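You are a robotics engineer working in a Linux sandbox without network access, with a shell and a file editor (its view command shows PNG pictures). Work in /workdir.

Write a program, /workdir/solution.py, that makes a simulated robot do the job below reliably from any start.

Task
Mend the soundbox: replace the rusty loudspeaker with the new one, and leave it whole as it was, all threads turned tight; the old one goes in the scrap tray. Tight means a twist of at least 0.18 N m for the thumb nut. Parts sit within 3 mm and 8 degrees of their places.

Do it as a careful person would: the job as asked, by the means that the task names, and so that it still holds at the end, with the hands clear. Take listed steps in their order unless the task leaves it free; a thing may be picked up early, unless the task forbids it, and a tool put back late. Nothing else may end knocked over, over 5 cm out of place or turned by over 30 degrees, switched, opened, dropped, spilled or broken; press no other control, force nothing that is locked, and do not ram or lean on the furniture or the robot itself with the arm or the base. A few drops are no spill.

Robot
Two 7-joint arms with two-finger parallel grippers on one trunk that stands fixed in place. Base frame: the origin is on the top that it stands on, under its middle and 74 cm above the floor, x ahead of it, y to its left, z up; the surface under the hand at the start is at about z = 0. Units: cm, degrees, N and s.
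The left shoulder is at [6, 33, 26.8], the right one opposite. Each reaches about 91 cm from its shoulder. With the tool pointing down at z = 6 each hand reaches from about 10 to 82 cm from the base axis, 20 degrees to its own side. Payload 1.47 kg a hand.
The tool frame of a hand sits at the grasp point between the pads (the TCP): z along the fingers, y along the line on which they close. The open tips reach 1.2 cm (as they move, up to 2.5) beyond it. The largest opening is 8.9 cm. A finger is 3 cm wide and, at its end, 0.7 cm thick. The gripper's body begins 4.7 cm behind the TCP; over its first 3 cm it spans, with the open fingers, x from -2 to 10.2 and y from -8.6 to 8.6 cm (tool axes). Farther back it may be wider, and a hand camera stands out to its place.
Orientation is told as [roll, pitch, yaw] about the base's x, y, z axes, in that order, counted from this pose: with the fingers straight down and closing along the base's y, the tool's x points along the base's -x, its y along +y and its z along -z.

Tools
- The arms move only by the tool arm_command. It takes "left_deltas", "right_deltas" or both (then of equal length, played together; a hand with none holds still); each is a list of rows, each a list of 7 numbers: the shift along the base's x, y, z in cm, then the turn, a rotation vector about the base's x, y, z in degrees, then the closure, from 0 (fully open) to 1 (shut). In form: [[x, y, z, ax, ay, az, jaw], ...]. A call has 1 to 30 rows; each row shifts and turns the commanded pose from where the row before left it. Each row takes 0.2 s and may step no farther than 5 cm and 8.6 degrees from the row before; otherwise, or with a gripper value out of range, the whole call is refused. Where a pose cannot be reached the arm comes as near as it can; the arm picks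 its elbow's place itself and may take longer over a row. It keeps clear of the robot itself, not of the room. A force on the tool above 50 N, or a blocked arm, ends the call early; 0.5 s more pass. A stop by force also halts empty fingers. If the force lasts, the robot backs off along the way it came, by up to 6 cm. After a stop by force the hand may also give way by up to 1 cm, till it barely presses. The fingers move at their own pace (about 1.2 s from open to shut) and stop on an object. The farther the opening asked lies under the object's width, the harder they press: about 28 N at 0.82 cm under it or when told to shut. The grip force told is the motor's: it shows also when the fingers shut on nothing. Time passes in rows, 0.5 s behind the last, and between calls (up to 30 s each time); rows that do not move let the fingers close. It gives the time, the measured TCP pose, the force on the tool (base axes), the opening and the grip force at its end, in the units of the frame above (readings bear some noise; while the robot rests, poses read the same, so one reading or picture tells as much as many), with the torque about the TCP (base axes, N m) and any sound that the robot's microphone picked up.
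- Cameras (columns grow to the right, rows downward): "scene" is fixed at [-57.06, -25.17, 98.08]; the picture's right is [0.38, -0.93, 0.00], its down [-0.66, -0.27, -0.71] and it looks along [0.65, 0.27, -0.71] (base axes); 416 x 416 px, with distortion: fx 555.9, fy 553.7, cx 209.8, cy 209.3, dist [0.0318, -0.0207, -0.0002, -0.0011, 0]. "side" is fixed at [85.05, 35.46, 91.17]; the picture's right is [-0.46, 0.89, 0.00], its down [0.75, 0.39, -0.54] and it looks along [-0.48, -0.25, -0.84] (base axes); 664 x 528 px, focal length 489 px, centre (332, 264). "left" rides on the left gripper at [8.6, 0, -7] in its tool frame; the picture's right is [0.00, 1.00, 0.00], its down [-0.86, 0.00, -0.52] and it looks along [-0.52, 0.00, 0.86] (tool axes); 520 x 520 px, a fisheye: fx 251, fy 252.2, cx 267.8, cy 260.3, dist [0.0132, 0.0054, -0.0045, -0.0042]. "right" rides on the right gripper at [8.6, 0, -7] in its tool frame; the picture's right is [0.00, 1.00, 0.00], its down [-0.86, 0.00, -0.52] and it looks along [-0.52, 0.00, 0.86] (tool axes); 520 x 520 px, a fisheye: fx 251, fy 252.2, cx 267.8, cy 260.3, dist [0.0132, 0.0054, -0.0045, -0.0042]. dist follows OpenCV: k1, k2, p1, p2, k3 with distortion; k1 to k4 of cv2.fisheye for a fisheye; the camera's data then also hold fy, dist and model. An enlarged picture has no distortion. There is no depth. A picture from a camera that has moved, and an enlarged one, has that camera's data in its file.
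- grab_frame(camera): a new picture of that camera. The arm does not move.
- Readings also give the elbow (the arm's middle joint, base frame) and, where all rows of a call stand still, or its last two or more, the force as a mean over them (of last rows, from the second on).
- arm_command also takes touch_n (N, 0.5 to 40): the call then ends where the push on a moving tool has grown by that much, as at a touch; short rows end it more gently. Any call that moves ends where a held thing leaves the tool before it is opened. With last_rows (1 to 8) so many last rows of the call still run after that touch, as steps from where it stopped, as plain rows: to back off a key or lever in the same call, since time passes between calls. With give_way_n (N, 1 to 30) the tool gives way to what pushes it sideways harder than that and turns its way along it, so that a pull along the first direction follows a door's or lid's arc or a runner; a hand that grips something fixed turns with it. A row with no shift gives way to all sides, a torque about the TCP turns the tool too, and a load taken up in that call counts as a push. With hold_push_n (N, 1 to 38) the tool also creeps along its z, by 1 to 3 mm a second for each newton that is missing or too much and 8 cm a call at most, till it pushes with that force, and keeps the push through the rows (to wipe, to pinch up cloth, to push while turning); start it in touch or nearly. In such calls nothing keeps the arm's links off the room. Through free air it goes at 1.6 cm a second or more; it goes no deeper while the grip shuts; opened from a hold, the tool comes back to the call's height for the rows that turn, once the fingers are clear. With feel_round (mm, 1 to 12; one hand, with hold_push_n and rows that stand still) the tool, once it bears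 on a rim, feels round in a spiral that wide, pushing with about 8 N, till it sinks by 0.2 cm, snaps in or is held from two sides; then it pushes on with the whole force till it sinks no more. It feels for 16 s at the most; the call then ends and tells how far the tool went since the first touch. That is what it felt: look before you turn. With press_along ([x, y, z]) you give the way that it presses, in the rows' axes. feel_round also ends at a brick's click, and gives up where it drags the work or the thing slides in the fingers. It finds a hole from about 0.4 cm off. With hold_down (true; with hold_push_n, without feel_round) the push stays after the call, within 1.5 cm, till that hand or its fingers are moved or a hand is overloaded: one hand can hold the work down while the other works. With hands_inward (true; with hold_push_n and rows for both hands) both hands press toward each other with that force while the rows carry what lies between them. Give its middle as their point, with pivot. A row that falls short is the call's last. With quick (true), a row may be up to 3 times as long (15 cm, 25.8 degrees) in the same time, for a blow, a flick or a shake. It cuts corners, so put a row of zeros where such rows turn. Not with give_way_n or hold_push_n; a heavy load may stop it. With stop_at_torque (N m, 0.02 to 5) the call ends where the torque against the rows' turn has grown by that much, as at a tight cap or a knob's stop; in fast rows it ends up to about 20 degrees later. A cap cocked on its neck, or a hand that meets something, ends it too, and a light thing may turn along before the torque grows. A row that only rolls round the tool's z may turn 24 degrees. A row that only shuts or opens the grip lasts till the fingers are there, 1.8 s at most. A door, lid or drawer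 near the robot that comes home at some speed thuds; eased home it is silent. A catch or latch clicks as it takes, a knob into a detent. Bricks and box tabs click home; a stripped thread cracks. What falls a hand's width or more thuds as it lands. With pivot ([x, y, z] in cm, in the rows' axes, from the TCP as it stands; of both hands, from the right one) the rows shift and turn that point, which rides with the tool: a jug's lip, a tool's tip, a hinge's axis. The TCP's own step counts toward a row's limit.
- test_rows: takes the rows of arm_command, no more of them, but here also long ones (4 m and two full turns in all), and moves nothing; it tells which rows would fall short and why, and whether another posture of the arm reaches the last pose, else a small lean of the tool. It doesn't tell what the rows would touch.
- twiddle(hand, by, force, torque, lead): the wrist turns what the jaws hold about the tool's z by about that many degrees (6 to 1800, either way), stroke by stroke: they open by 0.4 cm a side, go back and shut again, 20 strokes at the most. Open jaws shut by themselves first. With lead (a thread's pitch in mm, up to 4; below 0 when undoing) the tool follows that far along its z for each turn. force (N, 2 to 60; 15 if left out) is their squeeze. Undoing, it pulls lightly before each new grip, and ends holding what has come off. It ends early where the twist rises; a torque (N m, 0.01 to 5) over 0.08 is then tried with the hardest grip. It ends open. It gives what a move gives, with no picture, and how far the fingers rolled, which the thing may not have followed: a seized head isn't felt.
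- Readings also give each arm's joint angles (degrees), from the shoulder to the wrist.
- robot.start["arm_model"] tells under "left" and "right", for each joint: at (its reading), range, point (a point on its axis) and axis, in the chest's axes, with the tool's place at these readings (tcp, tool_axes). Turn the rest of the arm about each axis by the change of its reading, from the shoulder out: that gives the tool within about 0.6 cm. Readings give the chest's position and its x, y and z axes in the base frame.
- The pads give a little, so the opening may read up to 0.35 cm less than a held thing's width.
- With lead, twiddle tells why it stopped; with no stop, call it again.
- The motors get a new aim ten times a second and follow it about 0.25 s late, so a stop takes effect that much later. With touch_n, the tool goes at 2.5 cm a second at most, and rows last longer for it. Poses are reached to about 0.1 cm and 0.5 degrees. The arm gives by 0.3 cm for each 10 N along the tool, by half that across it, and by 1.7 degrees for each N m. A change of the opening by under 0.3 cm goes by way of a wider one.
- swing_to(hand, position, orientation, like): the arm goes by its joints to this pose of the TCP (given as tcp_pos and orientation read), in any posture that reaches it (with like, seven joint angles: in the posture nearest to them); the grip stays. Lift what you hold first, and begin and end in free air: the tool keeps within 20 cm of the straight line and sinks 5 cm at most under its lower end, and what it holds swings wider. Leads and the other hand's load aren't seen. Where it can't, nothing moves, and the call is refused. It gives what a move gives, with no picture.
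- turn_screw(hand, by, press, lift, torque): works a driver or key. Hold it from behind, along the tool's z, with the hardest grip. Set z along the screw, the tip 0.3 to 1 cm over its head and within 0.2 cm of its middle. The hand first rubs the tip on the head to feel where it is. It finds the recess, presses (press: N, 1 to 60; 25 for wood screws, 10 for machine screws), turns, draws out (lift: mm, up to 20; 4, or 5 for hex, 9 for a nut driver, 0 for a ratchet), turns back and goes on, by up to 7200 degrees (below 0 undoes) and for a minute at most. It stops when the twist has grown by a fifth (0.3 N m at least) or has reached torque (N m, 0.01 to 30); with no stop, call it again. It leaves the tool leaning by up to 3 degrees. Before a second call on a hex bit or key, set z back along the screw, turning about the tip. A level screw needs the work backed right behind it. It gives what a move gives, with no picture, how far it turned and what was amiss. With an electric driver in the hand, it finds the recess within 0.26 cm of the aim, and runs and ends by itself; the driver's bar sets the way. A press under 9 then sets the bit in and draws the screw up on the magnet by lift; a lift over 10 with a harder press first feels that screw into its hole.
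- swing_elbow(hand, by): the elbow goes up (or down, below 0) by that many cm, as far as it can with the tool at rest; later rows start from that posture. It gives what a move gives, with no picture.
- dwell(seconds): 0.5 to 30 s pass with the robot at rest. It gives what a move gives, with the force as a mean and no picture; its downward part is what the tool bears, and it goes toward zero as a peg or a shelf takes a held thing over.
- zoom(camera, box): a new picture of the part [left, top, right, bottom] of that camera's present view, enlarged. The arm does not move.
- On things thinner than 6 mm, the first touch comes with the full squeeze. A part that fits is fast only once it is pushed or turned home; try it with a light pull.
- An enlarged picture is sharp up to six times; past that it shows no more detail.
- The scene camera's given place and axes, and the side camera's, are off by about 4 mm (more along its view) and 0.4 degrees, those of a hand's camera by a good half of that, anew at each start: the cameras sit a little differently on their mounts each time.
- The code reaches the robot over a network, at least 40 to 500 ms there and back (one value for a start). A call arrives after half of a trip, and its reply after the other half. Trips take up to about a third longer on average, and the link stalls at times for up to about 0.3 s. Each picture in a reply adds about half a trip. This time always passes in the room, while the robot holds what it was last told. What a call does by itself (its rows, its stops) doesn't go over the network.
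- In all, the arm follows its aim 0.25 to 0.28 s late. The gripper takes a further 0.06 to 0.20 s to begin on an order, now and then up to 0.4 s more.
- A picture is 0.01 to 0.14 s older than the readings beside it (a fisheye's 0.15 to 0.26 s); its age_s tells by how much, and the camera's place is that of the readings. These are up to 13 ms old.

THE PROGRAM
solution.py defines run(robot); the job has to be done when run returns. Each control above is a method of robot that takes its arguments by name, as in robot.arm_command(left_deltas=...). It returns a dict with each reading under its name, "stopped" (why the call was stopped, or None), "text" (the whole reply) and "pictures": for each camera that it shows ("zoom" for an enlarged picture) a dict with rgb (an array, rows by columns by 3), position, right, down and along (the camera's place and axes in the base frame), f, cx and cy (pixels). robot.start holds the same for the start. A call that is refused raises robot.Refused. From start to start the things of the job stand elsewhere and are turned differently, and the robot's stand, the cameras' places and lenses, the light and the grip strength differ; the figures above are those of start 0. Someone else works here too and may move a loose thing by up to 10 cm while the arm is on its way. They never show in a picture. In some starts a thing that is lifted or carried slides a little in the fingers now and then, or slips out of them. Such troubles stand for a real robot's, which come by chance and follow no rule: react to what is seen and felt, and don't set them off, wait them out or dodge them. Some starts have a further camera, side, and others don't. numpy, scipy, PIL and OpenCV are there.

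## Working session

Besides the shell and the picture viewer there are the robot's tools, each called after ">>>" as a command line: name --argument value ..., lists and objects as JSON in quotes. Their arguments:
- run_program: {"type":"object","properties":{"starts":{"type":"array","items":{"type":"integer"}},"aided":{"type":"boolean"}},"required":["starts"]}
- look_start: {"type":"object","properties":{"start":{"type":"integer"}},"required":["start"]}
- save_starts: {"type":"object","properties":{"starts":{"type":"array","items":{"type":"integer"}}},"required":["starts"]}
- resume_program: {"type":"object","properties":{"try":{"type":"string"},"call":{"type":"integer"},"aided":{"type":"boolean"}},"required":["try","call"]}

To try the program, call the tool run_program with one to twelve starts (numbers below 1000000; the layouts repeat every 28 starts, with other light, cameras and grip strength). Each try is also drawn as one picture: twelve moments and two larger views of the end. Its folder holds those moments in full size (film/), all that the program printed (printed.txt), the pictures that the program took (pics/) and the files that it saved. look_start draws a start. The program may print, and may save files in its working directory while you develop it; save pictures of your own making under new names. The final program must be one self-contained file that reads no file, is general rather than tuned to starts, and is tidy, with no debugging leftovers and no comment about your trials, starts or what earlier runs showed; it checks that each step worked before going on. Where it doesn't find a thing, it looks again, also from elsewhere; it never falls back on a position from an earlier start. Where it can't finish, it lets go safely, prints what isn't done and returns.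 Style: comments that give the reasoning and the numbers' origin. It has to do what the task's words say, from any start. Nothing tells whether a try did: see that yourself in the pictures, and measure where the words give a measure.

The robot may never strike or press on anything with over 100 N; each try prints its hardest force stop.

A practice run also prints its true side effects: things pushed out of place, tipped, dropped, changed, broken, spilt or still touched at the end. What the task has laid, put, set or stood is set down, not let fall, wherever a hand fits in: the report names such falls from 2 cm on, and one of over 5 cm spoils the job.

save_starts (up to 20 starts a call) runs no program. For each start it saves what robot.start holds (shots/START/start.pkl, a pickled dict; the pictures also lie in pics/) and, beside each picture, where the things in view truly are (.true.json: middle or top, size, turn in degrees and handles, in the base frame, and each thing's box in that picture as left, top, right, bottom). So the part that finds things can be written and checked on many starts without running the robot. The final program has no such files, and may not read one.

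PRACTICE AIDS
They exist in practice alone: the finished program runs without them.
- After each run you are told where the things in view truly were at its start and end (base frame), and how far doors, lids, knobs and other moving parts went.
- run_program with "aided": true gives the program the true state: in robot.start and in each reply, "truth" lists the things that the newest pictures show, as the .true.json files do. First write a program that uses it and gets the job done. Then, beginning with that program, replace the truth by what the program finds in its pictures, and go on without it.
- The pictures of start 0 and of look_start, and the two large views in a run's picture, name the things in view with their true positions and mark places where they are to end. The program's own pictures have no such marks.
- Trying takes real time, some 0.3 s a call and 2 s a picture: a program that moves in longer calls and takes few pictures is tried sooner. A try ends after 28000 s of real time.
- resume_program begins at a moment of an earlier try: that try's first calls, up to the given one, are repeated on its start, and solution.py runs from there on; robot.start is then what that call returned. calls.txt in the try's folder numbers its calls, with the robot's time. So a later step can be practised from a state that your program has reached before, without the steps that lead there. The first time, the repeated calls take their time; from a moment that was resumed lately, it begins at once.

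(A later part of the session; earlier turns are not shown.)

```bash
cd /workdir; ls runs | tail -30; cat runs/034_start67/log.txt | cut -c1-220 | head -150
```

```text
028_start20
028_start23
028_start5
029_start10
029_start12
029_start14
029_start20
029_start23
029_start5
030_start12
030_start14
030_start18
030_start20
031_start61
031_start66
031_start67
031_start68
031_start70
031_start71
031_start72
031_start73
031_start74
031_start75
031_start76
031_start79
032_start72
033_start67
033_start76
034_start67
034_start76
2 l arm 4  [37.35 52.09 39.06] [0.0, -0.1, 0.1] F [-0.8, 0.2, -0.5] gap 8.9 e -5 j 21 141  
3 l swi 0  [34.78 50.48 39.02] [0.0, -0.2, -28.8] F [-0.7, -0.3, -0.5] gap 8.9 e -2 j 7 116  
4 r arm 3  [46.18 2.67 38.86] [0.0, 0.0, 0.0] F [-0.1, -0.1, 0.8] gap 8.87 e -1 j 10 -137  
5 r swi 0  [43.96 0.70 38.87] [0.0, -0.1, -18.5] F [-0.1, -0.1, 0.1] gap 8.87 e 0 j 9 -119  
   fit 1  panel [22.47 19.78 -0.00] yaw 14.3 tilt 0.1 edges 0.88 col 0.86
   fit 2  new loudspeaker [46.47 43.17 1.65] yaw 9.4 tilt 0.3 edges 0.95 col 0.89
   fit 3  scrap tray [11.96 -9.03 -0.10] yaw 43.4 tilt 0.0 edges 0.48 col 0.74
   fit 4  scrap tray [13.18 -8.46 -0.07] yaw 50.7 tilt 0.0 edges 0.36 col 0.72
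   fit 5  scrap tray [11.19 -9.58 0.01] yaw 46.8 tilt 0.0 edges 0.57 col 0.93
   fit 6  scrap tray [10.78 -10.14 -0.39] yaw 42.9 tilt 0.3 edges 0.87 col 0.85
13 r arm 19  [42.25 -12.01 48.03] [0.1, 0.4, -149.8] F [-0.2, -0.7, 0.0] gap 8.87 e 0 j 4 0  
   WALL -6.9
33 l arm 20 {'touch_n': 10} [19.61 16.95 29.01] [0.1, 0.4, -133.8] F [0.1, -0.2, 0.5] gap 8.9 e -19 j 25 65  
   fit 7  panel [21.88 20.01 -0.00] yaw 14.2 tilt 0.1 edges 0.99 col 0.86
   WALL -7.3
40 l arm 7 {'touch_n': 10} [19.09 17.17 15.99] [-0.2, 0.0, -134.3] F [-0.1, -0.5, -0.4] gap 8.9 e -18 j 36 65  
   fit 8  panel [21.90 20.05 0.00] yaw 14.2 tilt 0.2 edges 0.97 col 0.86
   WALL -8.5
43 l arm 10 {'touch_n': 10} [17.38 16.73 16.01] [0.0, -0.1, 170.9] F [0.5, -0.3, -0.4] gap 8.9 e -13 j 26 24  
   fit 9  panel [21.90 20.31 0.04] yaw 14.1 tilt 0.2 edges 0.96 col 0.82
   WALL -4.1
49 l arm 10 {'touch_n': 10} [24.22 25.51 16.05] [0.0, -0.1, 111.3] F [0.0, 0.2, 0.3] gap 8.9 e 2 j -4 -43  
   fit 10  panel [22.16 20.45 -0.01] yaw 14.2 tilt 0.1 edges 0.90 col 0.86
50 l arm 2  [24.20 25.50 18.95] [0.0, 0.0, 111.3] F [1.1, -0.5, 0.5] gap 8.9 e 2 j -3 -43  
   WALL -4.6
53 l arm 10 {'touch_n': 10} [24.36 23.79 19.02] [0.0, 0.1, 57.0] F [-0.4, -0.2, 0.3] gap 8.9 e 8 j -14 -84  
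   fit 11  panel [22.39 20.38 0.01] yaw 14.2 tilt 0.2 edges 0.95 col 0.86
calibration [0.11 -0.17 -0.06 0.19 -0.16 0.26] -0.0027 [-0.27 -0.13 -0.39 0.00 -0.01 0.02] 0.41
   WALL -9.9
58 l arm 21 {'touch_n': 10} [18.25 19.26 19.07] [-0.1, -0.1, -165.9] F [0.3, 0.7, 0.5] gap 8.9 e -16 j 26 35  
   fit 12  panel [22.15 20.18 -0.02] yaw 13.8 tilt 0.1 edges 0.98 col 0.86
   WALL -11.1
60 l arm 3 {'touch_n': 10} [16.41 18.77 17.03] [-0.1, 0.0, -166.4] F [0.2, 0.7, -0.2] gap 8.9 e -18 j 30 38  
62 l arm 1  [16.42 18.77 17.04] [-0.1, 0.0, -166.4] F [0.2, -1.1, 0.1] gap 4.35 e -18 j 30 38  
   fit 13  thumb nut [16.39 18.74 7.23] yaw 28.7 tilt 0.2 edges 0.92 col 0.91
65 l arm 10 {'touch_n': 5} [16.32 18.75 12.49] [0.3, -0.1, -165.9] F [0.0, 0.4, -0.1] gap 4.35 e -14 j 32 43  
   fit 14  thumb nut [16.38 18.73 7.28] yaw 28.7 tilt 0.1 edges 0.95 col 0.97
70 l arm 11 {'touch_n': 5} [16.47 18.76 10.09] [-0.3, -0.1, -166.4] F [0.0, -0.1, 0.8] gap 4.35 e 24 j -57 111  
71 l arm 2  [16.47 18.76 10.09] [0.3, -0.1, -166.4] F [0.7, 0.0, -0.9] gap 4.35 e 24 j -57 111  
72 l arm 1  [16.36 18.72 10.06] [0.3, -0.1, -166.4] F [-0.1, -2.0, 0.4] gap 4.35 e 24 j -57 111  
76 l arm 17  [16.32 18.75 10.06] [0.0, 0.1, 73.7] F [-1.1, 0.2, 1.4] gap 3.81 e 26 j -61 -4  
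84 l twi 0 {'by': -90} [16.46 18.72 10.09] [0.0, 0.1, 164.1] F [0.7, -1.2, 0.3] gap 3.83 e 10 j -27 57  ['fingers rolled: -90.0', 'strokes: 2']
87 l arm 13  [16.45 18.76 10.01] [0.0, 0.1, 73.8] F [0.8, -1.0, -0.7] gap 3.83 e 18 j -44 -21  
95 l twi 0 {'by': -90} [16.46 18.73 10.14] [-0.1, 0.1, 163.9] F [0.4, 0.2, 0.5] gap 3.7 e 10 j -25 55  ['fingers rolled: -90.0', 'strokes: 2']
98 l arm 13  [16.47 18.68 10.13] [0.0, 0.2, 74.1] F [0.3, 0.6, 0.1] gap 3.7 e 17 j -44 -21  
106 l twi 0 {'by': -90} [16.51 18.73 10.11] [0.0, 0.0, 163.9] F [0.3, 0.4, -0.6] gap 3.7 e 9 j -25 55  ['fingers rolled: -90.0', 'strokes: 2']
109 l arm 13  [16.44 18.75 10.07] [-0.3, 0.0, 73.9] F [0.9, -0.4, -0.1] gap 3.7 e 17 j -43 -21  
117 l twi 0 {'by': -90} [16.45 18.76 10.12] [-0.1, 0.0, 164.0] F [0.5, 0.6, 0.4] gap 3.7 e 9 j -25 55  ['fingers rolled: -90.0', 'strokes: 2']
118 l arm 1  [16.45 18.75 10.12] [-0.1, 0.0, 164.0] F [-0.7, -1.5, -0.4] gap 2.43 e 9 j -25 55  
119 l arm 9 {'touch_n': 2} [16.45 18.75 10.12] [-0.1, 0.0, 164.0] F [-0.1, -0.6, 0.5] gap 2.43 e 9 j -25 55 stopped in row 2 (left hand): the force on the tool changed by as much as was asked; the commanded pose now li 
120 l arm 2  [16.45 18.75 10.12] [-0.1, 0.0, 164.0] F [-1.0, 0.8, -0.8] gap 2.43 e 9 j -25 55  
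124 l arm 13  [16.49 18.75 10.11] [0.1, 0.2, 74.0] F [0.2, 0.2, 0.5] gap 3.85 e 17 j -44 -21  
132 l twi 0 {'by': -90} [16.45 18.74 10.15] [0.1, 0.1, 163.8] F [-0.1, 0.0, -0.1] gap 3.65 e 9 j -25 55  ['fingers rolled: -90.0', 'strokes: 2']
135 l arm 13  [16.43 18.76 10.15] [-0.1, 0.2, 73.9] F [0.1, -0.2, 0.0] gap 3.78 e 17 j -43 -21  
143 l twi 0 {'by': -90} [16.44 18.75 10.17] [-0.1, 0.0, 163.9] F [-0.2, -0.2, -0.7] gap 3.65 e 10 j -25 55  ['fingers rolled: -90.0', 'strokes: 2']
146 l arm 13  [16.45 18.75 10.14] [0.2, 0.2, 73.8] F [-0.6, 0.7, 1.0] gap 3.83 e 18 j -44 -22  
153 l twi 0 {'by': -90} [16.44 18.75 10.15] [0.1, -0.1, 164.1] F [0.4, 0.0, -0.9] gap 3.6 e 9 j -25 55  ['fingers rolled: -90.0', 'strokes: 2']
157 l arm 13  [16.42 18.75 10.19] [-0.3, 0.0, 74.0] F [-0.6, 0.0, -0.2] gap 3.81 e 17 j -42 -21  
164 l twi 0 {'by': -90} [16.44 18.75 10.20] [-0.2, 0.1, 164.0] F [0.6, 0.9, 0.2] gap 3.72 e 9 j -24 55  ['fingers rolled: -90.0', 'strokes: 2']
166 l arm 1  [16.43 18.75 10.20] [-0.2, 0.2, 164.0] F [0.3, 0.8, 0.9] gap 2.39 e 9 j -24 55  
167 l arm 9 {'touch_n': 2} [16.43 18.75 10.20] [-0.2, 0.2, 164.0] F [0.8, -1.3, 0.3] gap 2.39 e 9 j -24 55 stopped in row 3 (left hand): the force on the tool changed by as much as was asked; the commanded pose now li 
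168 l arm 2  [16.43 18.75 10.19] [-0.3, 0.1, 164.0] F [-0.5, 0.9, 0.6] gap 2.39 e 9 j -24 55  
172 l arm 13  [16.47 18.71 10.19] [-0.2, 0.0, 73.8] F [0.0, 1.2, 0.6] gap 3.82 e 17 j -43 -21  
180 l twi 0 {'by': -90} [16.47 18.77 10.23] [0.0, 0.1, 164.0] F [-0.1, 0.0, -0.9] gap 3.72 e 9 j -24 55  ['fingers rolled: -90.0', 'strokes: 2']
183 l arm 13  [16.44 18.74 10.23] [0.1, 0.0, 73.7] F [0.0, -1.0, -1.2] gap 3.76 e 17 j -43 -22  
190 l twi 0 {'by': -90} [16.47 18.77 10.24] [0.1, -0.2, 163.8] F [-0.2, 0.2, -0.1] gap 3.72 e 9 j -24 54  ['fingers rolled: -90.0', 'strokes: 2']
194 l arm 13  [16.48 18.75 10.21] [0.0, 0.2, 73.7] F [-0.3, -0.4, 0.5] gap 3.79 e 17 j -42 -23  
202 l twi 0 {'by': -90} [16.45 18.76 10.21] [0.1, -0.2, 163.9] F [-0.5, 0.3, -0.5] gap 3.74 e 9 j -24 54  ['fingers rolled: -90.0', 'strokes: 2']
205 l arm 13  [16.46 18.74 10.25] [0.0, 0.2, 73.8] F [-0.4, -0.3, -0.2] gap 3.81 e 17 j -42 -22  
213 l twi 0 {'by': -90} [16.46 18.76 10.26] [0.1, 0.1, 163.8] F [-0.2, -0.1, -0.2] gap 3.63 e 9 j -24 54  ['fingers rolled: -90.0', 'strokes: 2']
214 l arm 1  [16.46 18.76 10.26] [0.1, 0.1, 163.8] F [-0.1, -0.8, 0.5] gap 2.39 e 9 j -24 54  
215 l arm 9 {'touch_n': 2} [16.46 18.76 10.26] [0.1, 0.1, 163.8] F [-0.7, 1.2, 1.5] gap 2.39 e 9 j -24 54 stopped in row 2 (left hand): the force on the tool changed by as much as was asked; the commanded pose now li 
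216 l arm 2  [16.46 18.76 10.25] [0.1, 0.1, 163.8] F [0.1, -0.3, 0.5] gap 2.39 e 9 j -24 54  
220 l arm 13  [16.44 18.76 10.23] [0.0, 0.1, 73.9] F [-0.2, 0.3, 0.4] gap 3.79 e 17 j -42 -22  
228 l twi 0 {'by': -90} [16.45 18.77 10.23] [0.0, 0.0, 163.8] F [-1.0, -0.9, 0.6] gap 3.73 e 9 j -24 54  ['fingers rolled: -90.0', 'strokes: 2']
231 l arm 13  [16.48 18.74 10.29] [0.0, 0.2, 73.7] F [0.0, -0.6, 0.2] gap 3.8 e 17 j -42 -22  
238 l twi 0 {'by': -90} [16.47 18.74 10.30] [0.1, 0.1, 164.1] F [-0.1, -0.3, -0.3] gap 3.6 e 8 j -23 54  ['fingers rolled: -90.0', 'strokes: 2']
242 l arm 13  [16.52 18.75 10.33] [0.2, 0.2, 74.1] F [0.1, -0.4, 0.7] gap 3.82 e 17 j -42 -23  
250 l twi 0 {'by': -90} [16.43 18.74 10.33] [-0.1, 0.0, 163.8] F [-0.5, -0.2, 0.1] gap 3.72 e 8 j -21 53  ['fingers rolled: -90.0', 'strokes: 2']
253 l arm 13  [16.45 18.72 10.33] [0.0, 0.2, 74.0] F [-0.6, 1.0, -0.5] gap 3.79 e 16 j -40 -23  
261 l twi 0 {'by': -90} [16.49 18.73 10.34] [-0.1, 0.2, 164.0] F [0.3, 0.3, -0.2] gap 3.7 e 8 j -22 53  ['fingers rolled: -90.0', 'strokes: 2']
262 l arm 1  [16.49 18.73 10.34] [-0.1, 0.2, 164.1] F [1.2, 0.3, -0.2] gap 2.4 e 8 j -22 53  
263 l arm 9 {'touch_n': 2} [16.49 18.73 10.34] [-0.1, 0.2, 164.1] F [0.2, 0.0, 1.1] gap 2.4 e 8 j -22 53 stopped in row 2 (left hand): the force on the tool changed by as much as was asked; the commanded pose now li 
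264 l arm 2  [16.49 18.73 10.34] [-0.1, 0.1, 164.1] F [0.1, 0.2, 0.1] gap 2.4 e 8 j -22 53  
268 l arm 13  [16.43 18.76 10.34] [-0.3, 0.1, 73.9] F [0.2, 0.0, 0.0] gap 3.79 e 16 j -40 -23  
275 l twi 0 {'by': -90} [16.44 18.77 10.36] [-0.1, 0.0, 163.9] F [-0.6, -0.4, 0.0] gap 3.7 e 8 j -22 53  ['fingers rolled: -90.0', 'strokes: 2']
279 l arm 13  [16.46 18.80 10.32] [-0.1, 0.2, 74.0] F [0.1, 0.5, 0.0] gap 3.81 e 16 j -41 -23  
286 l twi 0 {'by': -90} [16.43 18.74 10.45] [0.0, 0.1, 163.9] F [-0.5, -0.2, -0.3] gap 3.57 e 8 j -21 52  ['fingers rolled: -90.0', 'strokes: 2']
290 l arm 13  [16.45 18.77 10.40] [0.1, 0.1, 74.0] F [0.8, 0.2, -0.6] gap 3.8 e 16 j -40 -24  
298 l twi 0 {'by': -90} [16.43 18.75 10.41] [0.1, 0.0, 164.0] F [-0.1, -0.1, -0.4] gap 3.72 e 7 j -20 52  ['fingers rolled: -90.0', 'strokes: 2']
301 l arm 13  [16.45 18.77 10.43] [0.1, 0.2, 74.1] F [0.3, -0.1, -0.2] gap 3.81 e 16 j -39 -24  
309 l twi 0 {'by': -90} [16.44 18.75 10.45] [0.1, 0.1, 163.9] F [-0.3, 0.8, -0.3] gap 3.72 e 7 j -18 51  ['fingers rolled: -90.0', 'strokes: 2']
310 l arm 1  [16.44 18.75 10.45] [0.1, 0.1, 164.0] F [0.2, 0.1, 0.3] gap 2.41 e 7 j -18 51  
311 l arm 9 {'touch_n': 2} [16.44 18.75 10.45] [0.0, 0.1, 163.9] F [-0.4, 0.2, -0.1] gap 2.41 e 7 j -19 51 stopped in row 2 (left hand): the force on the tool changed by as much as was asked; the commanded pose now li 
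312 l arm 2  [16.44 18.75 10.45] [0.0, 0.1, 164.0] F [0.4, 0.4, 1.4] gap 2.41 e 8 j -21 52  
316 l arm 13  [16.46 18.71 10.43] [0.1, 0.2, 73.9] F [0.3, 0.0, 0.9] gap 3.79 e 16 j -40 -24  
324 l twi 0 {'by': -90} [16.49 18.76 10.41] [0.1, 0.1, 164.2] F [0.7, 0.8, 0.4] gap 3.58 e 7 j -19 51  ['fingers rolled: -90.0', 'strokes: 2']
327 l arm 13  [16.45 18.75 10.45] [0.1, 0.2, 73.9] F [0.7, -0.3, -0.6] gap 3.8 e 15 j -38 -25  
334 l twi 0 {'by': -90} [16.47 18.76 10.46] [0.1, 0.1, 164.3] F [-0.4, -0.7, -0.3] gap 3.59 e 7 j -18 51  ['fingers rolled: -90.0', 'strokes: 2']
338 l arm 13  [16.47 18.78 10.46] [0.0, 0.2, 74.2] F [0.3, -0.2, -0.8] gap 3.81 e 15 j -38 -25  
346 l twi 0 {'by': -90} [16.42 18.76 10.47] [0.1, 0.2, 164.1] F [-0.6, -0.2, -0.8] gap 3.6 e 7 j -20 52  ['fingers rolled: -90.0', 'strokes: 2']
349 l arm 13  [16.45 18.78 10.48] [0.1, 0.4, 74.0] F [-0.1, -1.8, 0.5] gap 3.82 e 16 j -39 -24  
357 l twi 0 {'by': -90} [16.42 18.76 10.50] [-0.1, 0.1, 164.0] F [-0.9, 0.1, 0.2] gap 3.59 e 7 j -19 51  ['fingers rolled: -90.0', 'strokes: 2']
358 l arm 1  [16.42 18.76 10.50] [-0.1, 0.1, 163.9] F [0.3, -0.6, 0.5] gap 2.38 e 7 j -19 51  
359 l arm 9 {'touch_n': 2} [16.42 18.76 10.50] [-0.1, 0.1, 163.9] F [1.0, -0.3, 0.9] gap 2.38 e 7 j -18 51 stopped in row 3 (left hand): the force on the tool changed by as much as was asked; the commanded pose now li 
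360 l arm 2  [16.42 18.76 10.50] [-0.1, 0.1, 163.9] F [0.3, -0.8, -0.2] gap 2.38 e 7 j -18 51  
364 l arm 13  [16.43 18.74 10.53] [-0.1, 0.2, 74.0] F [0.3, 0.3, 0.4] gap 3.78 e 16 j -39 -24  
371 l twi 0 {'by': -90} [16.45 18.70 10.50] [-0.3, 0.0, 164.2] F [0.0, -0.2, -0.3] gap 3.73 e 6 j -16 50  ['fingers rolled: -90.0', 'strokes: 2']
375 l arm 13  [16.50 18.70 10.57] [0.2, 0.2, 74.1] F [-0.6, -0.1, 0.3] gap 3.84 e 14 j -36 -26  
382 l twi 0 {'by': -90} [16.47 18.70 10.56] [0.0, 0.2, 163.9] F [-0.6, -0.2, -0.6] gap 3.72 e 5 j -14 48  ['fingers rolled: -90.0', 'strokes: 2']
386 l arm 13  [16.52 18.69 10.55] [-0.1, 0.2, 74.2] F [-0.4, -0.9, 0.1] gap 3.72 e 13 j -34 -28  
394 l twi 0 {'by': -90} [16.45 18.71 10.53] [-0.2, 0.1, 164.1] F [-0.1, 0.2, -0.1] gap 3.72 e 6 j -16 50  ['fingers rolled: -90.0', 'strokes: 2']
397 l arm 13  [16.44 18.72 10.63] [0.0, 0.3, 73.8] F [0.5, -0.2, 0.5] gap 3.82 e 14 j -36 -27  
405 l twi 0 {'by': -90} [16.46 18.72 10.62] [-0.2, 0.1, 163.9] F [-0.6, -0.4, 0.4] gap 3.72 e 6 j -15 48  ['fingers rolled: -90.0', 'strokes: 2']
406 l arm 1  [16.46 18.72 10.62] [-0.2, 0.1, 163.9] F [-0.3, 0.4, -0.4] gap 2.39 e 6 j -15 48  
407 l arm 9 {'touch_n': 2} [16.47 18.75 10.62] [-0.2, 0.1, 163.9] F [0.5, 0.2, -0.4] gap 2.39 e 6 j -15 48 stopped in row 3 (left hand): the force on the tool changed by as much as was asked; the commanded pose now li 
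408 l arm 2  [16.46 18.70 10.62] [-0.3, 0.0, 163.9] F [-1.6, 2.0, 1.3] gap 2.39 e 6 j -15 48  
412 l arm 13  [16.52 18.63 10.68] [0.2, 0.1, 74.0] F [-0.5, 0.4, 0.1] gap 3.85 e 14 j -34 -28  
419 l twi 0 {'by': -90} [16.45 18.71 10.63] [-0.1, -0.1, 164.3] F [-0.6, 0.6, -0.7] gap 3.74 e 4 j -10 45  ['fingers rolled: -90.0', 'strokes: 2']
422 l arm 13  [16.50 18.69 10.72] [-0.2, 0.0, 74.3] F [0.3, -0.9, 0.3] gap 3.74 e 12 j -30 -30  
430 l twi 0 {'by': -90} [16.47 18.70 10.71] [0.0, 0.2, 164.3] F [-0.8, -0.5, 1.0] gap 3.74 e 2 j -7 43  ['fingers rolled: -90.0', 'strokes: 2']
434 l arm 13  [16.49 18.66 10.70] [-0.1, 0.1, 74.2] F [0.2, 0.3, 0.6] gap 3.74 e 11 j -28 -32  
441 l twi 0 {'by': -90} [16.47 18.72 10.75] [0.2, -0.1, 163.9] F [-0.3, -0.5, -0.9] gap 3.74 e 4 j -12 46  ['fingers rolled: -90.0', 'strokes: 2']
444 l arm 13  [16.41 18.64 10.70] [0.2, 0.1, 74.0] F [-0.2, 0.0, -0.2] gap 3.74 e 12 j -32 -30  
452 l twi 0 {'by': -90} [16.46 18.76 10.73] [0.1, 0.1, 163.9] F [0.5, 0.8, -0.1] gap 3.74 e 5 j -13 47  ['fingers rolled: -90.0', 'strokes: 2']
454 l arm 1  [16.46 18.75 10.73] [0.0, 0.1, 163.9] F [0.4, -0.1, 0.0] gap 2.39 e 5 j -13 47  
456 l arm 9 {'touch_n': 2} [16.45 18.76 11.35] [0.1, 0.2, 163.9] F [0.2, 0.5, -0.2] gap 2.39 e 5 j -13 47  
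457 l arm 1  [16.45 18.77 11.35] [0.1, 0.1, 163.9] F [0.2, -0.8, 0.4] gap 2.39 e 5 j -13 47  
459 l arm 2 {'touch_n': 15} [16.37 18.80 14.25] [0.0, 0.1, 163.9] F [0.1, 0.4, -1.5] gap 2.39 e 5 j -11 47  
   fit 15 held thumb nut [16.28 18.83 11.30] yaw 21.8 tilt 0.7 edges 0.85 col 0.00
   held [-0.08 0.01 -2.76 0.17 -0.11 -142.21]
463 l arm 13  [25.99 47.91 14.17] [0.1, 0.0, -143.1] F [-0.4, 0.5, -0.7] gap 2.39 e 23 j -52 40  
   fit 16 held thumb nut [26.02 47.91 11.31] yaw 74.5 tilt 1.3 edges 0.94 col 0.00
   held [-0.14 0.01 -2.76 -0.03 -0.03 -142.41]
469 l arm 24 {'touch_n': 4} [25.89 47.91 3.49] [0.1, 0.0, -143.1] F [0.0, -0.3, -0.3] gap 2.39 e 21 j -78 45  
471 l arm 11 {'touch_n': 2.5} [25.88 47.90 2.99] [0.1, 0.0, -143.1] F [0.2, 0.9, 0.0] gap 2.39 e 21 j -80 46 stopped in row 7 (left hand): the force on the tool changed by as much as was asked; the commanded pose now li 
472 l arm 1  [25.88 47.89 2.98] [0.1, 0.0, -143.1] F [0.2, -0.1, 0.5] gap 4.25 e 21 j -80 46  
474 l arm 4  [25.84 47.84 12.66] [0.1, 0.1, -143.2] F [0.0, -0.1, -0.1] gap 4.25 e 22 j -54 40  
   fit 17  thumb nut [25.72 47.70 -0.09] yaw 74.5 tilt 0.2 edges 0.91 col 0.97
476 l arm 4  [25.80 47.78 12.82] [0.1, 0.0, -135.2] F [0.2, -0.1, 0.5] gap 4.25 e 21 j -53 46  
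477 l arm 1  [25.80 47.78 12.81] [0.1, 0.0, -135.2] F [0.3, -0.5, -0.1] gap 4.42 e 21 j -53 46  
   fit 18  thumb nut [25.81 47.83 -0.05] yaw 74.5 tilt 0.3 edges 0.93 col 0.97
481 l arm 17 {'touch_n': 5} [25.85 47.79 5.28] [0.0, -0.1, -135.3] F [-0.9, -0.9, 0.3] gap 4.42 e 20 j -70 50  
   fit 19  thumb nut [25.81 47.82 -0.01] yaw 74.5 tilt 0.4 edges 0.97 col 0.97
485 l arm 12 {'touch_n': 5} [25.86 47.80 2.84] [0.0, -0.1, -135.2] F [0.6, -0.1, -0.2] gap 4.42 e 19 j -79 53  
486 l arm 2  [25.85 47.78 2.72] [0.0, -0.1, -135.8] F [-0.4, 0.2, -1.0] gap 4.42 e 19 j -79 52  
487 l arm 1  [25.80 47.74 2.72] [0.0, -0.1, -135.3] F [0.8, -0.6, 0.4] gap 4.42 e 19 j -79 53  
488 l arm 1  [25.77 47.92 2.74] [0.0, -0.1, -135.2] F [0.4, 0.2, 0.1] gap 4.42 e 19 j -79 53  
488 l arm 1  [25.83 47.81 2.75] [-0.2, 0.6, -135.8] F [0.2, 0.1, 0.1] gap 4.42 e 19 j -79 53  
490 l arm 1  [25.83 47.81 2.73] [-0.2, 0.6, -135.8] F [0.0, 0.2, -0.4] gap 2.48 e 19 j -79 53  
```

```bash
cd /workdir; cat src/a_geo.py src/b_view.py
```

```text
import math
from itertools import product

import cv2
import numpy as np
from scipy import ndimage
from scipy.optimize import least_squares
from scipy.spatial import ConvexHull
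from scipy.spatial.transform import Rotation

# ---------------------------------------------------------------------------------------------------------------------
# Poses: 4 x 4 matrices, lengths in cm, angles in degrees
# ---------------------------------------------------------------------------------------------------------------------


def pose(xyz=(0, 0, 0), yaw=0.0):
    """A level pose."""
    return nudge([*xyz, 0, 0, yaw])


def nudge(six):
    """The pose made of a shift and a rotation vector."""
    T = np.eye(4)
    T[:3, :3] = cv2.Rodrigues(np.radians(np.asarray(six[3:], float)))[0]
    T[:3, 3] = six[:3]
    return T


def pitched(angle, about=(0, 0, 0)):
    """The turn about a line along y through a point."""
    return pose(about) @ nudge([0, 0, 0, 0, angle, 0]) @ inv(pose(about))


def six_of(T):
    return np.r_[T[:3, 3], Rotation.from_matrix(T[:3, :3]).as_rotvec(degrees=True)]


def apply(T, points):
    return np.asarray(points, float) @ T[:3, :3].T + T[:3, 3]


def yaw_of(T):
    return math.degrees(math.atan2(T[1, 0], T[0, 0]))


def tilt_of(T):
    return math.degrees(math.acos(np.clip(T[2, 2], -1, 1)))


def wrap(angle, period=360):
    return (angle + period / 2) % period - period / 2


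def heading(angle):
    return np.array([math.cos(math.radians(angle)), math.sin(math.radians(angle))])


inv = np.linalg.inv
norm = np.linalg.norm

# A hand's pose is kept as the robot tells it: level at yaw 0 when the fingers point down and close along y. In these
# axes z runs back from the fingers to the wrist, and the camera is on the -x side (the data sheet's mount, turned).
CAMERA_MOUNT = np.array([[0, 0.8558, 0.5173, -8.6], [1, 0, 0, 0], [0, 0.5173, -0.8558, 7.0], [0, 0, 0, 1]])
WRIST = pose((0, 0, 24.7))

# ---------------------------------------------------------------------------------------------------------------------
# Shapes: convex prisms that hide what lies behind them, and the edges by which they are recognised
# ---------------------------------------------------------------------------------------------------------------------

# Steps in (red, green, blue) across an edge.
ANY, LIGHTER, DARKER, REDDER, YELLOWER = (0, 0, 0), (1, 1, 1), (-1, -1, -1), (1, -1, 0), (1, 0, -1.6)


def rectangle(length, width, x=0.0, y=0.0):
    return np.array([[1, -1], [1, 1], [-1, 1], [-1, -1]]) * [length / 2, width / 2] + [x, y]


def oval(length, width=None, x=0.0, corners=24):
    angles = (np.arange(corners) + 0.5) * 2 * np.pi / corners
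    return np.c_[np.cos(angles) * length / 2 + x, np.sin(angles) * (width or length) / 2]


def outward(outline):
    """The outward normals of an anticlockwise outline's sides."""
    sides = np.roll(outline, -1, 0) - outline
    return np.c_[sides[:, 1], -sides[:, 0], np.zeros(len(sides))] / norm(sides, axis=1)[:, None]


class Shape:
    """A thing's solids and edges, in its own axes: x along its length, z up, the origin under its middle."""

    def __init__(self):
        self.solids = []
        self.edges = np.zeros((0, 16))

    def solid(self, outline, low, high, top=1.0, sides=0.0, foot=0.0, shades=(ANY, ANY, ANY)):
        """Adds a prism; top, sides and foot weigh its edges, of which the lower ones count only at its image's border.

        shades are those of its top against the background, of its top against a side, and of a side at its foot.
        """
        normals, up = outward(outline), np.array([0, 0, 1])
        planes = np.c_[normals, -(normals[:, :2] * outline).sum(1)]
        self.solids.append(np.r_[planes, [[0, 0, 1, -high], [0, 0, -1, low]]])
        for i, (corner, after) in enumerate(zip(outline, np.roll(outline, -1, 0))):
            self.edge([*corner, high], [*after, high], top, up, normals[i], shades[0])
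            self.edge([*corner, high], [*after, high], top / 2, up, -normals[i], shades[1])
            self.edge([*corner, low], [*after, low], foot, normals[i], -up, shades[2])
            self.edge([*corner, low], [*corner, high], sides, normals[i], normals[i - 1])
        return self

    def mark(self, outline, z, weight=1.0, shade=ANY):
        """Adds an anticlockwise outline on a face; shade says how its inside differs from what is around it."""
        for corner, after in zip(outline, np.roll(outline, -1, 0)):
            self.edge([*corner, z], [*after, z], weight, [0, 0, 1], [0, 0, 0], shade)
        return self

    def edge(self, start, end, weight, face, other_face, shade=ANY):
        """Adds an edge, which shows when just one of the two faces is turned to the eye."""
        if weight:
            self.edges = np.r_[self.edges, [[*start, *end, *face, *other_face, weight, *shade]]]

    def hides(self, eye, points):
        """Which of the points (own axes) lie behind a solid, seen from the eye."""
        hidden = np.zeros(len(points), bool)
        for planes in self.solids:
            at_eye = planes[:, :3] @ eye + planes[:, 3] + 0.01
            at_point = points @ planes[:, :3].T + planes[:, 3] + 0.01
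            crossing = at_eye / (at_eye - at_point + 1e-12)
            enter = np.where(at_eye > 0, np.where(at_point < 0, crossing, 2), 0).max(1)
            leave = np.where((at_eye <= 0) & (at_point > 0), crossing, 1).min(1)
            hidden |= enter < leave
        return hidden

    def depth(self, points, margin=0.15):
        """How far the deepest of the points (own axes) lies under the top of a solid."""
        depth = 0.0
        for planes in self.solids:
            beyond = points @ planes[:-1, :3].T + planes[:-1, 3]
            depth = max(depth, -beyond[(beyond[:, :-1] < margin).all(1), -1].min(initial=0))
        return depth

    def samples(self, eye, spacing):
        """Points along the edges that face the eye, with their directions, weights and shades."""
        start, end = self.edges[:, :3], self.edges[:, 3:6]
        facing = [((eye - start) * self.edges[:, k:k + 3]).sum(1) > 0 for k in (6, 9)]
        length = norm(end - start, axis=1)
        count = np.where(facing[0] != facing[1], np.maximum(np.round(length / spacing), 1), 0).astype(int)
        which = np.repeat(np.arange(len(count)), count)
        share = (np.arange(len(which)) - np.repeat(np.cumsum(count) - count, count) + 0.5) / count[which]
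        along = (end - start)[which]
        weight = self.edges[which, 12] * np.minimum(length / np.maximum(count, 1) / spacing, 1)[which]
        # Seen from below, an outline runs the other way round.
        shade = self.edges[which, 13:] * np.sign(eye[2] - start[which, 2:])
        return start[which] + share[:, None] * along, along / length[which, None], weight, shade


def finger_reach(gap):
    """How far the tips stand beyond the TCP at an opening (measured on the table)."""
    return float(np.interp(gap, [2.7, 3.6, 4.4, 6.2, 8.85], [2.5, 2.47, 2.37, 2.07, 1.24]))


def hand_underside(gap):
    """Points on the lowest faces of the fingers, their links, the gripper's body, the camera and the wrist."""
    tip, half = -finger_reach(gap), gap / 2
    faces = [(-1.5, 1.5, half, half + 0.7, tip), (-1.5, 1.5, half, half + 1.7, tip + 1.7),
             (-2, 2, half, half + 4.2, tip + 3.8), (-2, 2, 0, half + 4.2, 4.7), (2, 10.2, 0, 2.6, 4.7),
             (-5, -2, 0, 4, 7.7)]
    return np.array([(x, side * y, z) for x0, x1, y0, y1, z in faces for side in (1, -1)
                     for x in -np.linspace(x0, x1, int((x1 - x0) / 0.6) + 2) for y in np.linspace(y0, y1, int((y1 - y0) / 0.6) + 2)])


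def hand_shape(gap):
    """What the gripper hides from its own camera, a little oversize."""
    shape, tip = Shape(), -finger_reach(gap)
    for side, (width, thick, low) in product((1, -1), ((3.3, 1.0, -0.15), (3.0, 1.7, 1.6), (3.8, 4.5, 3.6))):
        shape.solid(rectangle(width, thick, 0, side * (gap / 2 - 0.08 + thick / 2)), tip + low, 8, top=0)
    return shape.solid(rectangle(8, 18, -0.4), 4.3, 9, top=0)

# ---------------------------------------------------------------------------------------------------------------------
# Pictures, and fitting shapes to them
# ---------------------------------------------------------------------------------------------------------------------

# Ranges of log(red / green), log(blue / green) and log(green), each counted from the table's in the same camera, which
# takes out that camera's cast and brightness.
COLOURS = {
    "table": (-0.06, 0.04, -0.055, 0.045, -0.9, 0.8),
    "brown": (0.17, 0.45, -0.19, 0.06, -1.5, -0.1),
    "black": (-0.05, 0.2, -0.2, 0.25, -4, -0.35),
    "steel": (0.03, 0.13, 0.02, 0.16, -0.5, 1.2),
    "brass": (-0.05, 0.55, -4, -0.33, -1.6, 1.2),
    "glare": (-0.05, 0.25, -0.4, 0.16, 0.4, 2),
    "rust": (0.42, 1.3, -0.8, -0.12, -2.2, 0.2),
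    "red": (0.55, 2.5, -0.2, 0.25, -2.2, 0.4),
    "tan": (0.14, 0.34, -0.36, -0.12, -0.6, 0.6),
}


class View:
    """A picture with its camera. screens are the (shape, pose) pairs known to stand in it, such as the own fingers."""

    def __init__(self, picture, table_colour=None):
        self.rgb = np.asarray(picture["rgb"], np.float32)
        self.camera = np.eye(4)
        self.camera[:3] = np.array([picture[k] for k in ("right", "down", "along", "position")]).T
        self.camera[:3, :3] = Rotation.from_matrix(self.camera[:3, :3]).as_matrix()
        self.focal = np.array([picture["f"], picture.get("fy", picture["f"])])
        self.centre = np.array([picture["cx"], picture["cy"]]) - 0.5
        self.fisheye = picture.get("model") == "fisheye"
        self.dist = np.asarray(picture.get("dist", np.zeros(5)), float)
        self.screens = []
        light = np.log(cv2.GaussianBlur(self.rgb, (0, 0), 1) + 6)
        self.tints = np.dstack([light[..., 0] - light[..., 1], light[..., 2] - light[..., 1], light[..., 1]])
        self.table_colour = self.find_table_colour() if table_colour is None else table_colour

    def find_table_colour(self):
        """The table is the greenest of the large surfaces: of the common tints, that with the least red."""
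        tints = self.tints[::9, ::9].reshape(-1, 3)
        tints = tints[(tints[:, 2] > np.log(60)) & (tints[:, 2] < np.log(245))]
        alike = (norm(tints[::4, None, :2] - tints[:, :2], axis=2) < 0.025).mean(1)
        common = tints[::4][alike >= min(0.06, alike.max())]
        colour = common[common[:, 0].argmin()]
        for _ in range(4):
            colour = np.median(tints[norm(tints[:, :2] - colour[:2], axis=1) < 0.03], axis=0)
        return colour

    def shows(self, colours, points):
        """1 at the points where the picture has one of the colours, 0 at those where it hasn't."""
        tints = self.at(self.project(points), self.tints) - self.table_colour
        return np.any([((tints > COLOURS[c][::2]) & (tints < COLOURS[c][1::2])).all(-1) for c in colours.split()], 0)

    @property
    def eye(self):
        return self.camera[:3, 3]

    def project(self, points, camera=None, limit=1.08):
        """The pixels of points in the base frame; far outside the picture beyond the lens's field (limit, radians)."""
        local = apply(inv(self.camera if camera is None else camera), points)
        off_axis = norm(local[..., :2], axis=-1) + 1e-9
        angle = np.arctan2(off_axis, local[..., 2])
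        if self.fisheye:
            radius = angle * np.polyval([*self.dist[::-1], 1], angle ** 2)
        else:
            radius = np.tan(np.minimum(angle, 1.1))
            radius = radius * np.polyval([self.dist[4], self.dist[1], self.dist[0], 1], np.minimum(radius, 0.7) ** 2)
        radius = np.where(angle < limit, radius, 9)
        return local[..., :2] * (radius / off_axis)[..., None] * self.focal + self.centre

    def inside(self, pixels, margin=2):
        return ((pixels >= margin) & (pixels < np.array(self.rgb.shape[1::-1]) - margin)).all(-1)

    def at(self, pixels, image=None):
        """The picture's values (or those of an image of its size) at pixels in an array of any shape."""
        image = self.rgb if image is None else image
        count = pixels.size // 2
        padded = np.zeros((count // 1024 + 1, 1024, 2), np.float32)
        padded.reshape(-1, 2)[:count] = pixels.reshape(-1, 2)
        values = cv2.remap(image, padded, None, cv2.INTER_LINEAR, borderMode=cv2.BORDER_REPLICATE)
        return values.reshape(-1, *image.shape[2:])[:count].reshape(*pixels.shape[:-1], *image.shape[2:])

    def sees(self, points, screens=()):
        seen = self.inside(self.project(points))
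        for shape, T in [*self.screens, *screens]:
            seen[seen] = ~shape.hides(apply(inv(T), self.eye), apply(inv(T), points[seen]))
        return seen

    def scale(self, point):
        """Pixels to the cm at a point."""
        return self.focal[0] / norm(point - self.eye)


class Edges:
    """The points on a shape's edges that a view should show, and where the picture really has an edge near each."""

    def __init__(self, view, shape, T, screens=(), spacing=4.0):
        found = shape.samples(apply(inv(T), view.eye), spacing / view.scale(T[:3, 3]))
        seen = view.sees(apply(T, found[0]), [(shape, T), *screens])
        self.view = view
        self.points, along, self.weight, self.shade = (values[seen] for values in found)
        self.pixels = view.project(apply(T, self.points))
        tangent = view.project(apply(T, self.points + 0.02 * along)) - self.pixels
        self.tangent = tangent / (norm(tangent, axis=1)[:, None] + 1e-9)
        self.normal = self.tangent[:, ::-1] * [-1, 1]

    def strength(self, steps):
        """The size of colour steps; where it is known how the colour changes across an edge, only that part counts."""
        shade = self.shade[:, None] / (norm(self.shade, axis=1)[:, None, None] + 1e-9)
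        return np.where(shade.any(2), (steps * shade).sum(2), norm(steps, axis=2))

    def match(self, reach):
        """Takes for each point the colour step across its edge, within reach pixels, that is both strong and near."""
        steps = np.arange(-reach - 2, reach + 2.01, 0.5)
        grid = (self.pixels[:, None, None] + steps[:, None, None] * self.normal[:, None, None]
                + np.arange(-2, 3)[:, None] * self.tangent[:, None, None])
        patch = self.view.at(grid)
        profile = patch.mean(2)
        slope = (profile[:, 3:] - profile[:, :-3]) / 1.5
        offsets = (steps[3:] + steps[:-3]) / 2
        strength = self.strength(-slope).clip(0)
        # An edge that runs another way changes the picture along ours as well.
        askew = abs(self.strength(patch[:, :, 4] - patch[:, :, 0])) / 4
        askew = (askew[:, 2:-1] + askew[:, 1:-2]) / 2
        left, middle, right = strength[:, :-2], strength[:, 1:-1], strength[:, 2:]
        peak = (middle > left) & (middle >= right) & (middle > 1.5 + 2 * askew[:, 1:-1])
        merit = peak * np.sqrt(middle) * np.exp(-(offsets[1:-1] / reach) ** 2)
        rows, best = np.arange(len(merit)), merit.argmax(1)
        left, middle, right = left[rows, best], middle[rows, best], right[rows, best]
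        self.offset = offsets[1:-1][best] + 0.25 * (right - left) / (2 * middle - left - right + 1e-6)
        self.matched = merit[rows, best] > 0
        self.trust = self.weight * self.matched * np.minimum(middle / 8, 1)
        self.target = self.pixels + self.offset[:, None] * self.normal
        return self

    def misfit(self, T, camera=None):
        return ((self.view.project(apply(T, self.points), camera) - self.target) * self.normal).sum(1)


def fit(views, shape, T, freedom, screens=(), reaches=(8, 5, 3, 2, 2), spacing=4):
    """Moves a shape from the pose T till its edges lie on those of the pictures.

    freedom says how far the pose may be off (x, y, z in cm and three turns in degrees, own axes; 0 locks). Returns the
    pose and the share of the edges that the pictures bear out.
    """
    freedom, change = np.asarray(freedom, float), np.zeros(6)
    for reach in reaches:
        seen = [Edges(view, shape, T @ nudge(change * freedom), screens, spacing) for view in views]
        seen = [edges.match(reach) for edges in seen if len(edges.points) >= 10]
        if not seen:
            return T, 0.0

        def misfit(change):
            return np.concatenate([edges.misfit(T @ nudge(change * freedom)) for edges in seen])

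        base = misfit(change)
        slopes = np.array([(misfit(change + 0.001 * unit) - base) / 0.001 for unit in np.eye(6)]).T
        # Neighbouring points err alike, so that ten of them count as one measurement good to a pixel.
        trust, step = np.concatenate([edges.trust for edges in seen]) / 10, np.zeros(6)
        for width in (reach, reach / 2, reach / 3, reach / 4):
            weight = trust / (1 + ((base + slopes @ step) / width) ** 2) ** 2
            step = -np.linalg.solve(slopes.T * weight @ slopes + np.eye(6), slopes.T * weight @ base + change)
        change = change + step
    # An edge fits if it is within a pixel, plus 0.1 mm for what the shape leaves out.
    good = np.concatenate([edges.matched for edges in seen]) & (abs(base + slopes @ step) < 1 + 0.01 * views[0].scale(T[:3, 3]))
    # Both directions count alike, or a long thing that is off along its length would pass on its long sides alone.
    normal, weight = (np.concatenate([getattr(edges, name) for edges in seen]) for name in ("normal", "weight"))
    borne_out, expected = (np.linalg.det(normal.T * w @ normal + k * np.eye(2)) for w, k in ((weight * good, 0.5), (weight, 1)))
    return T @ nudge(change * freedom), math.sqrt(borne_out / expected)
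```

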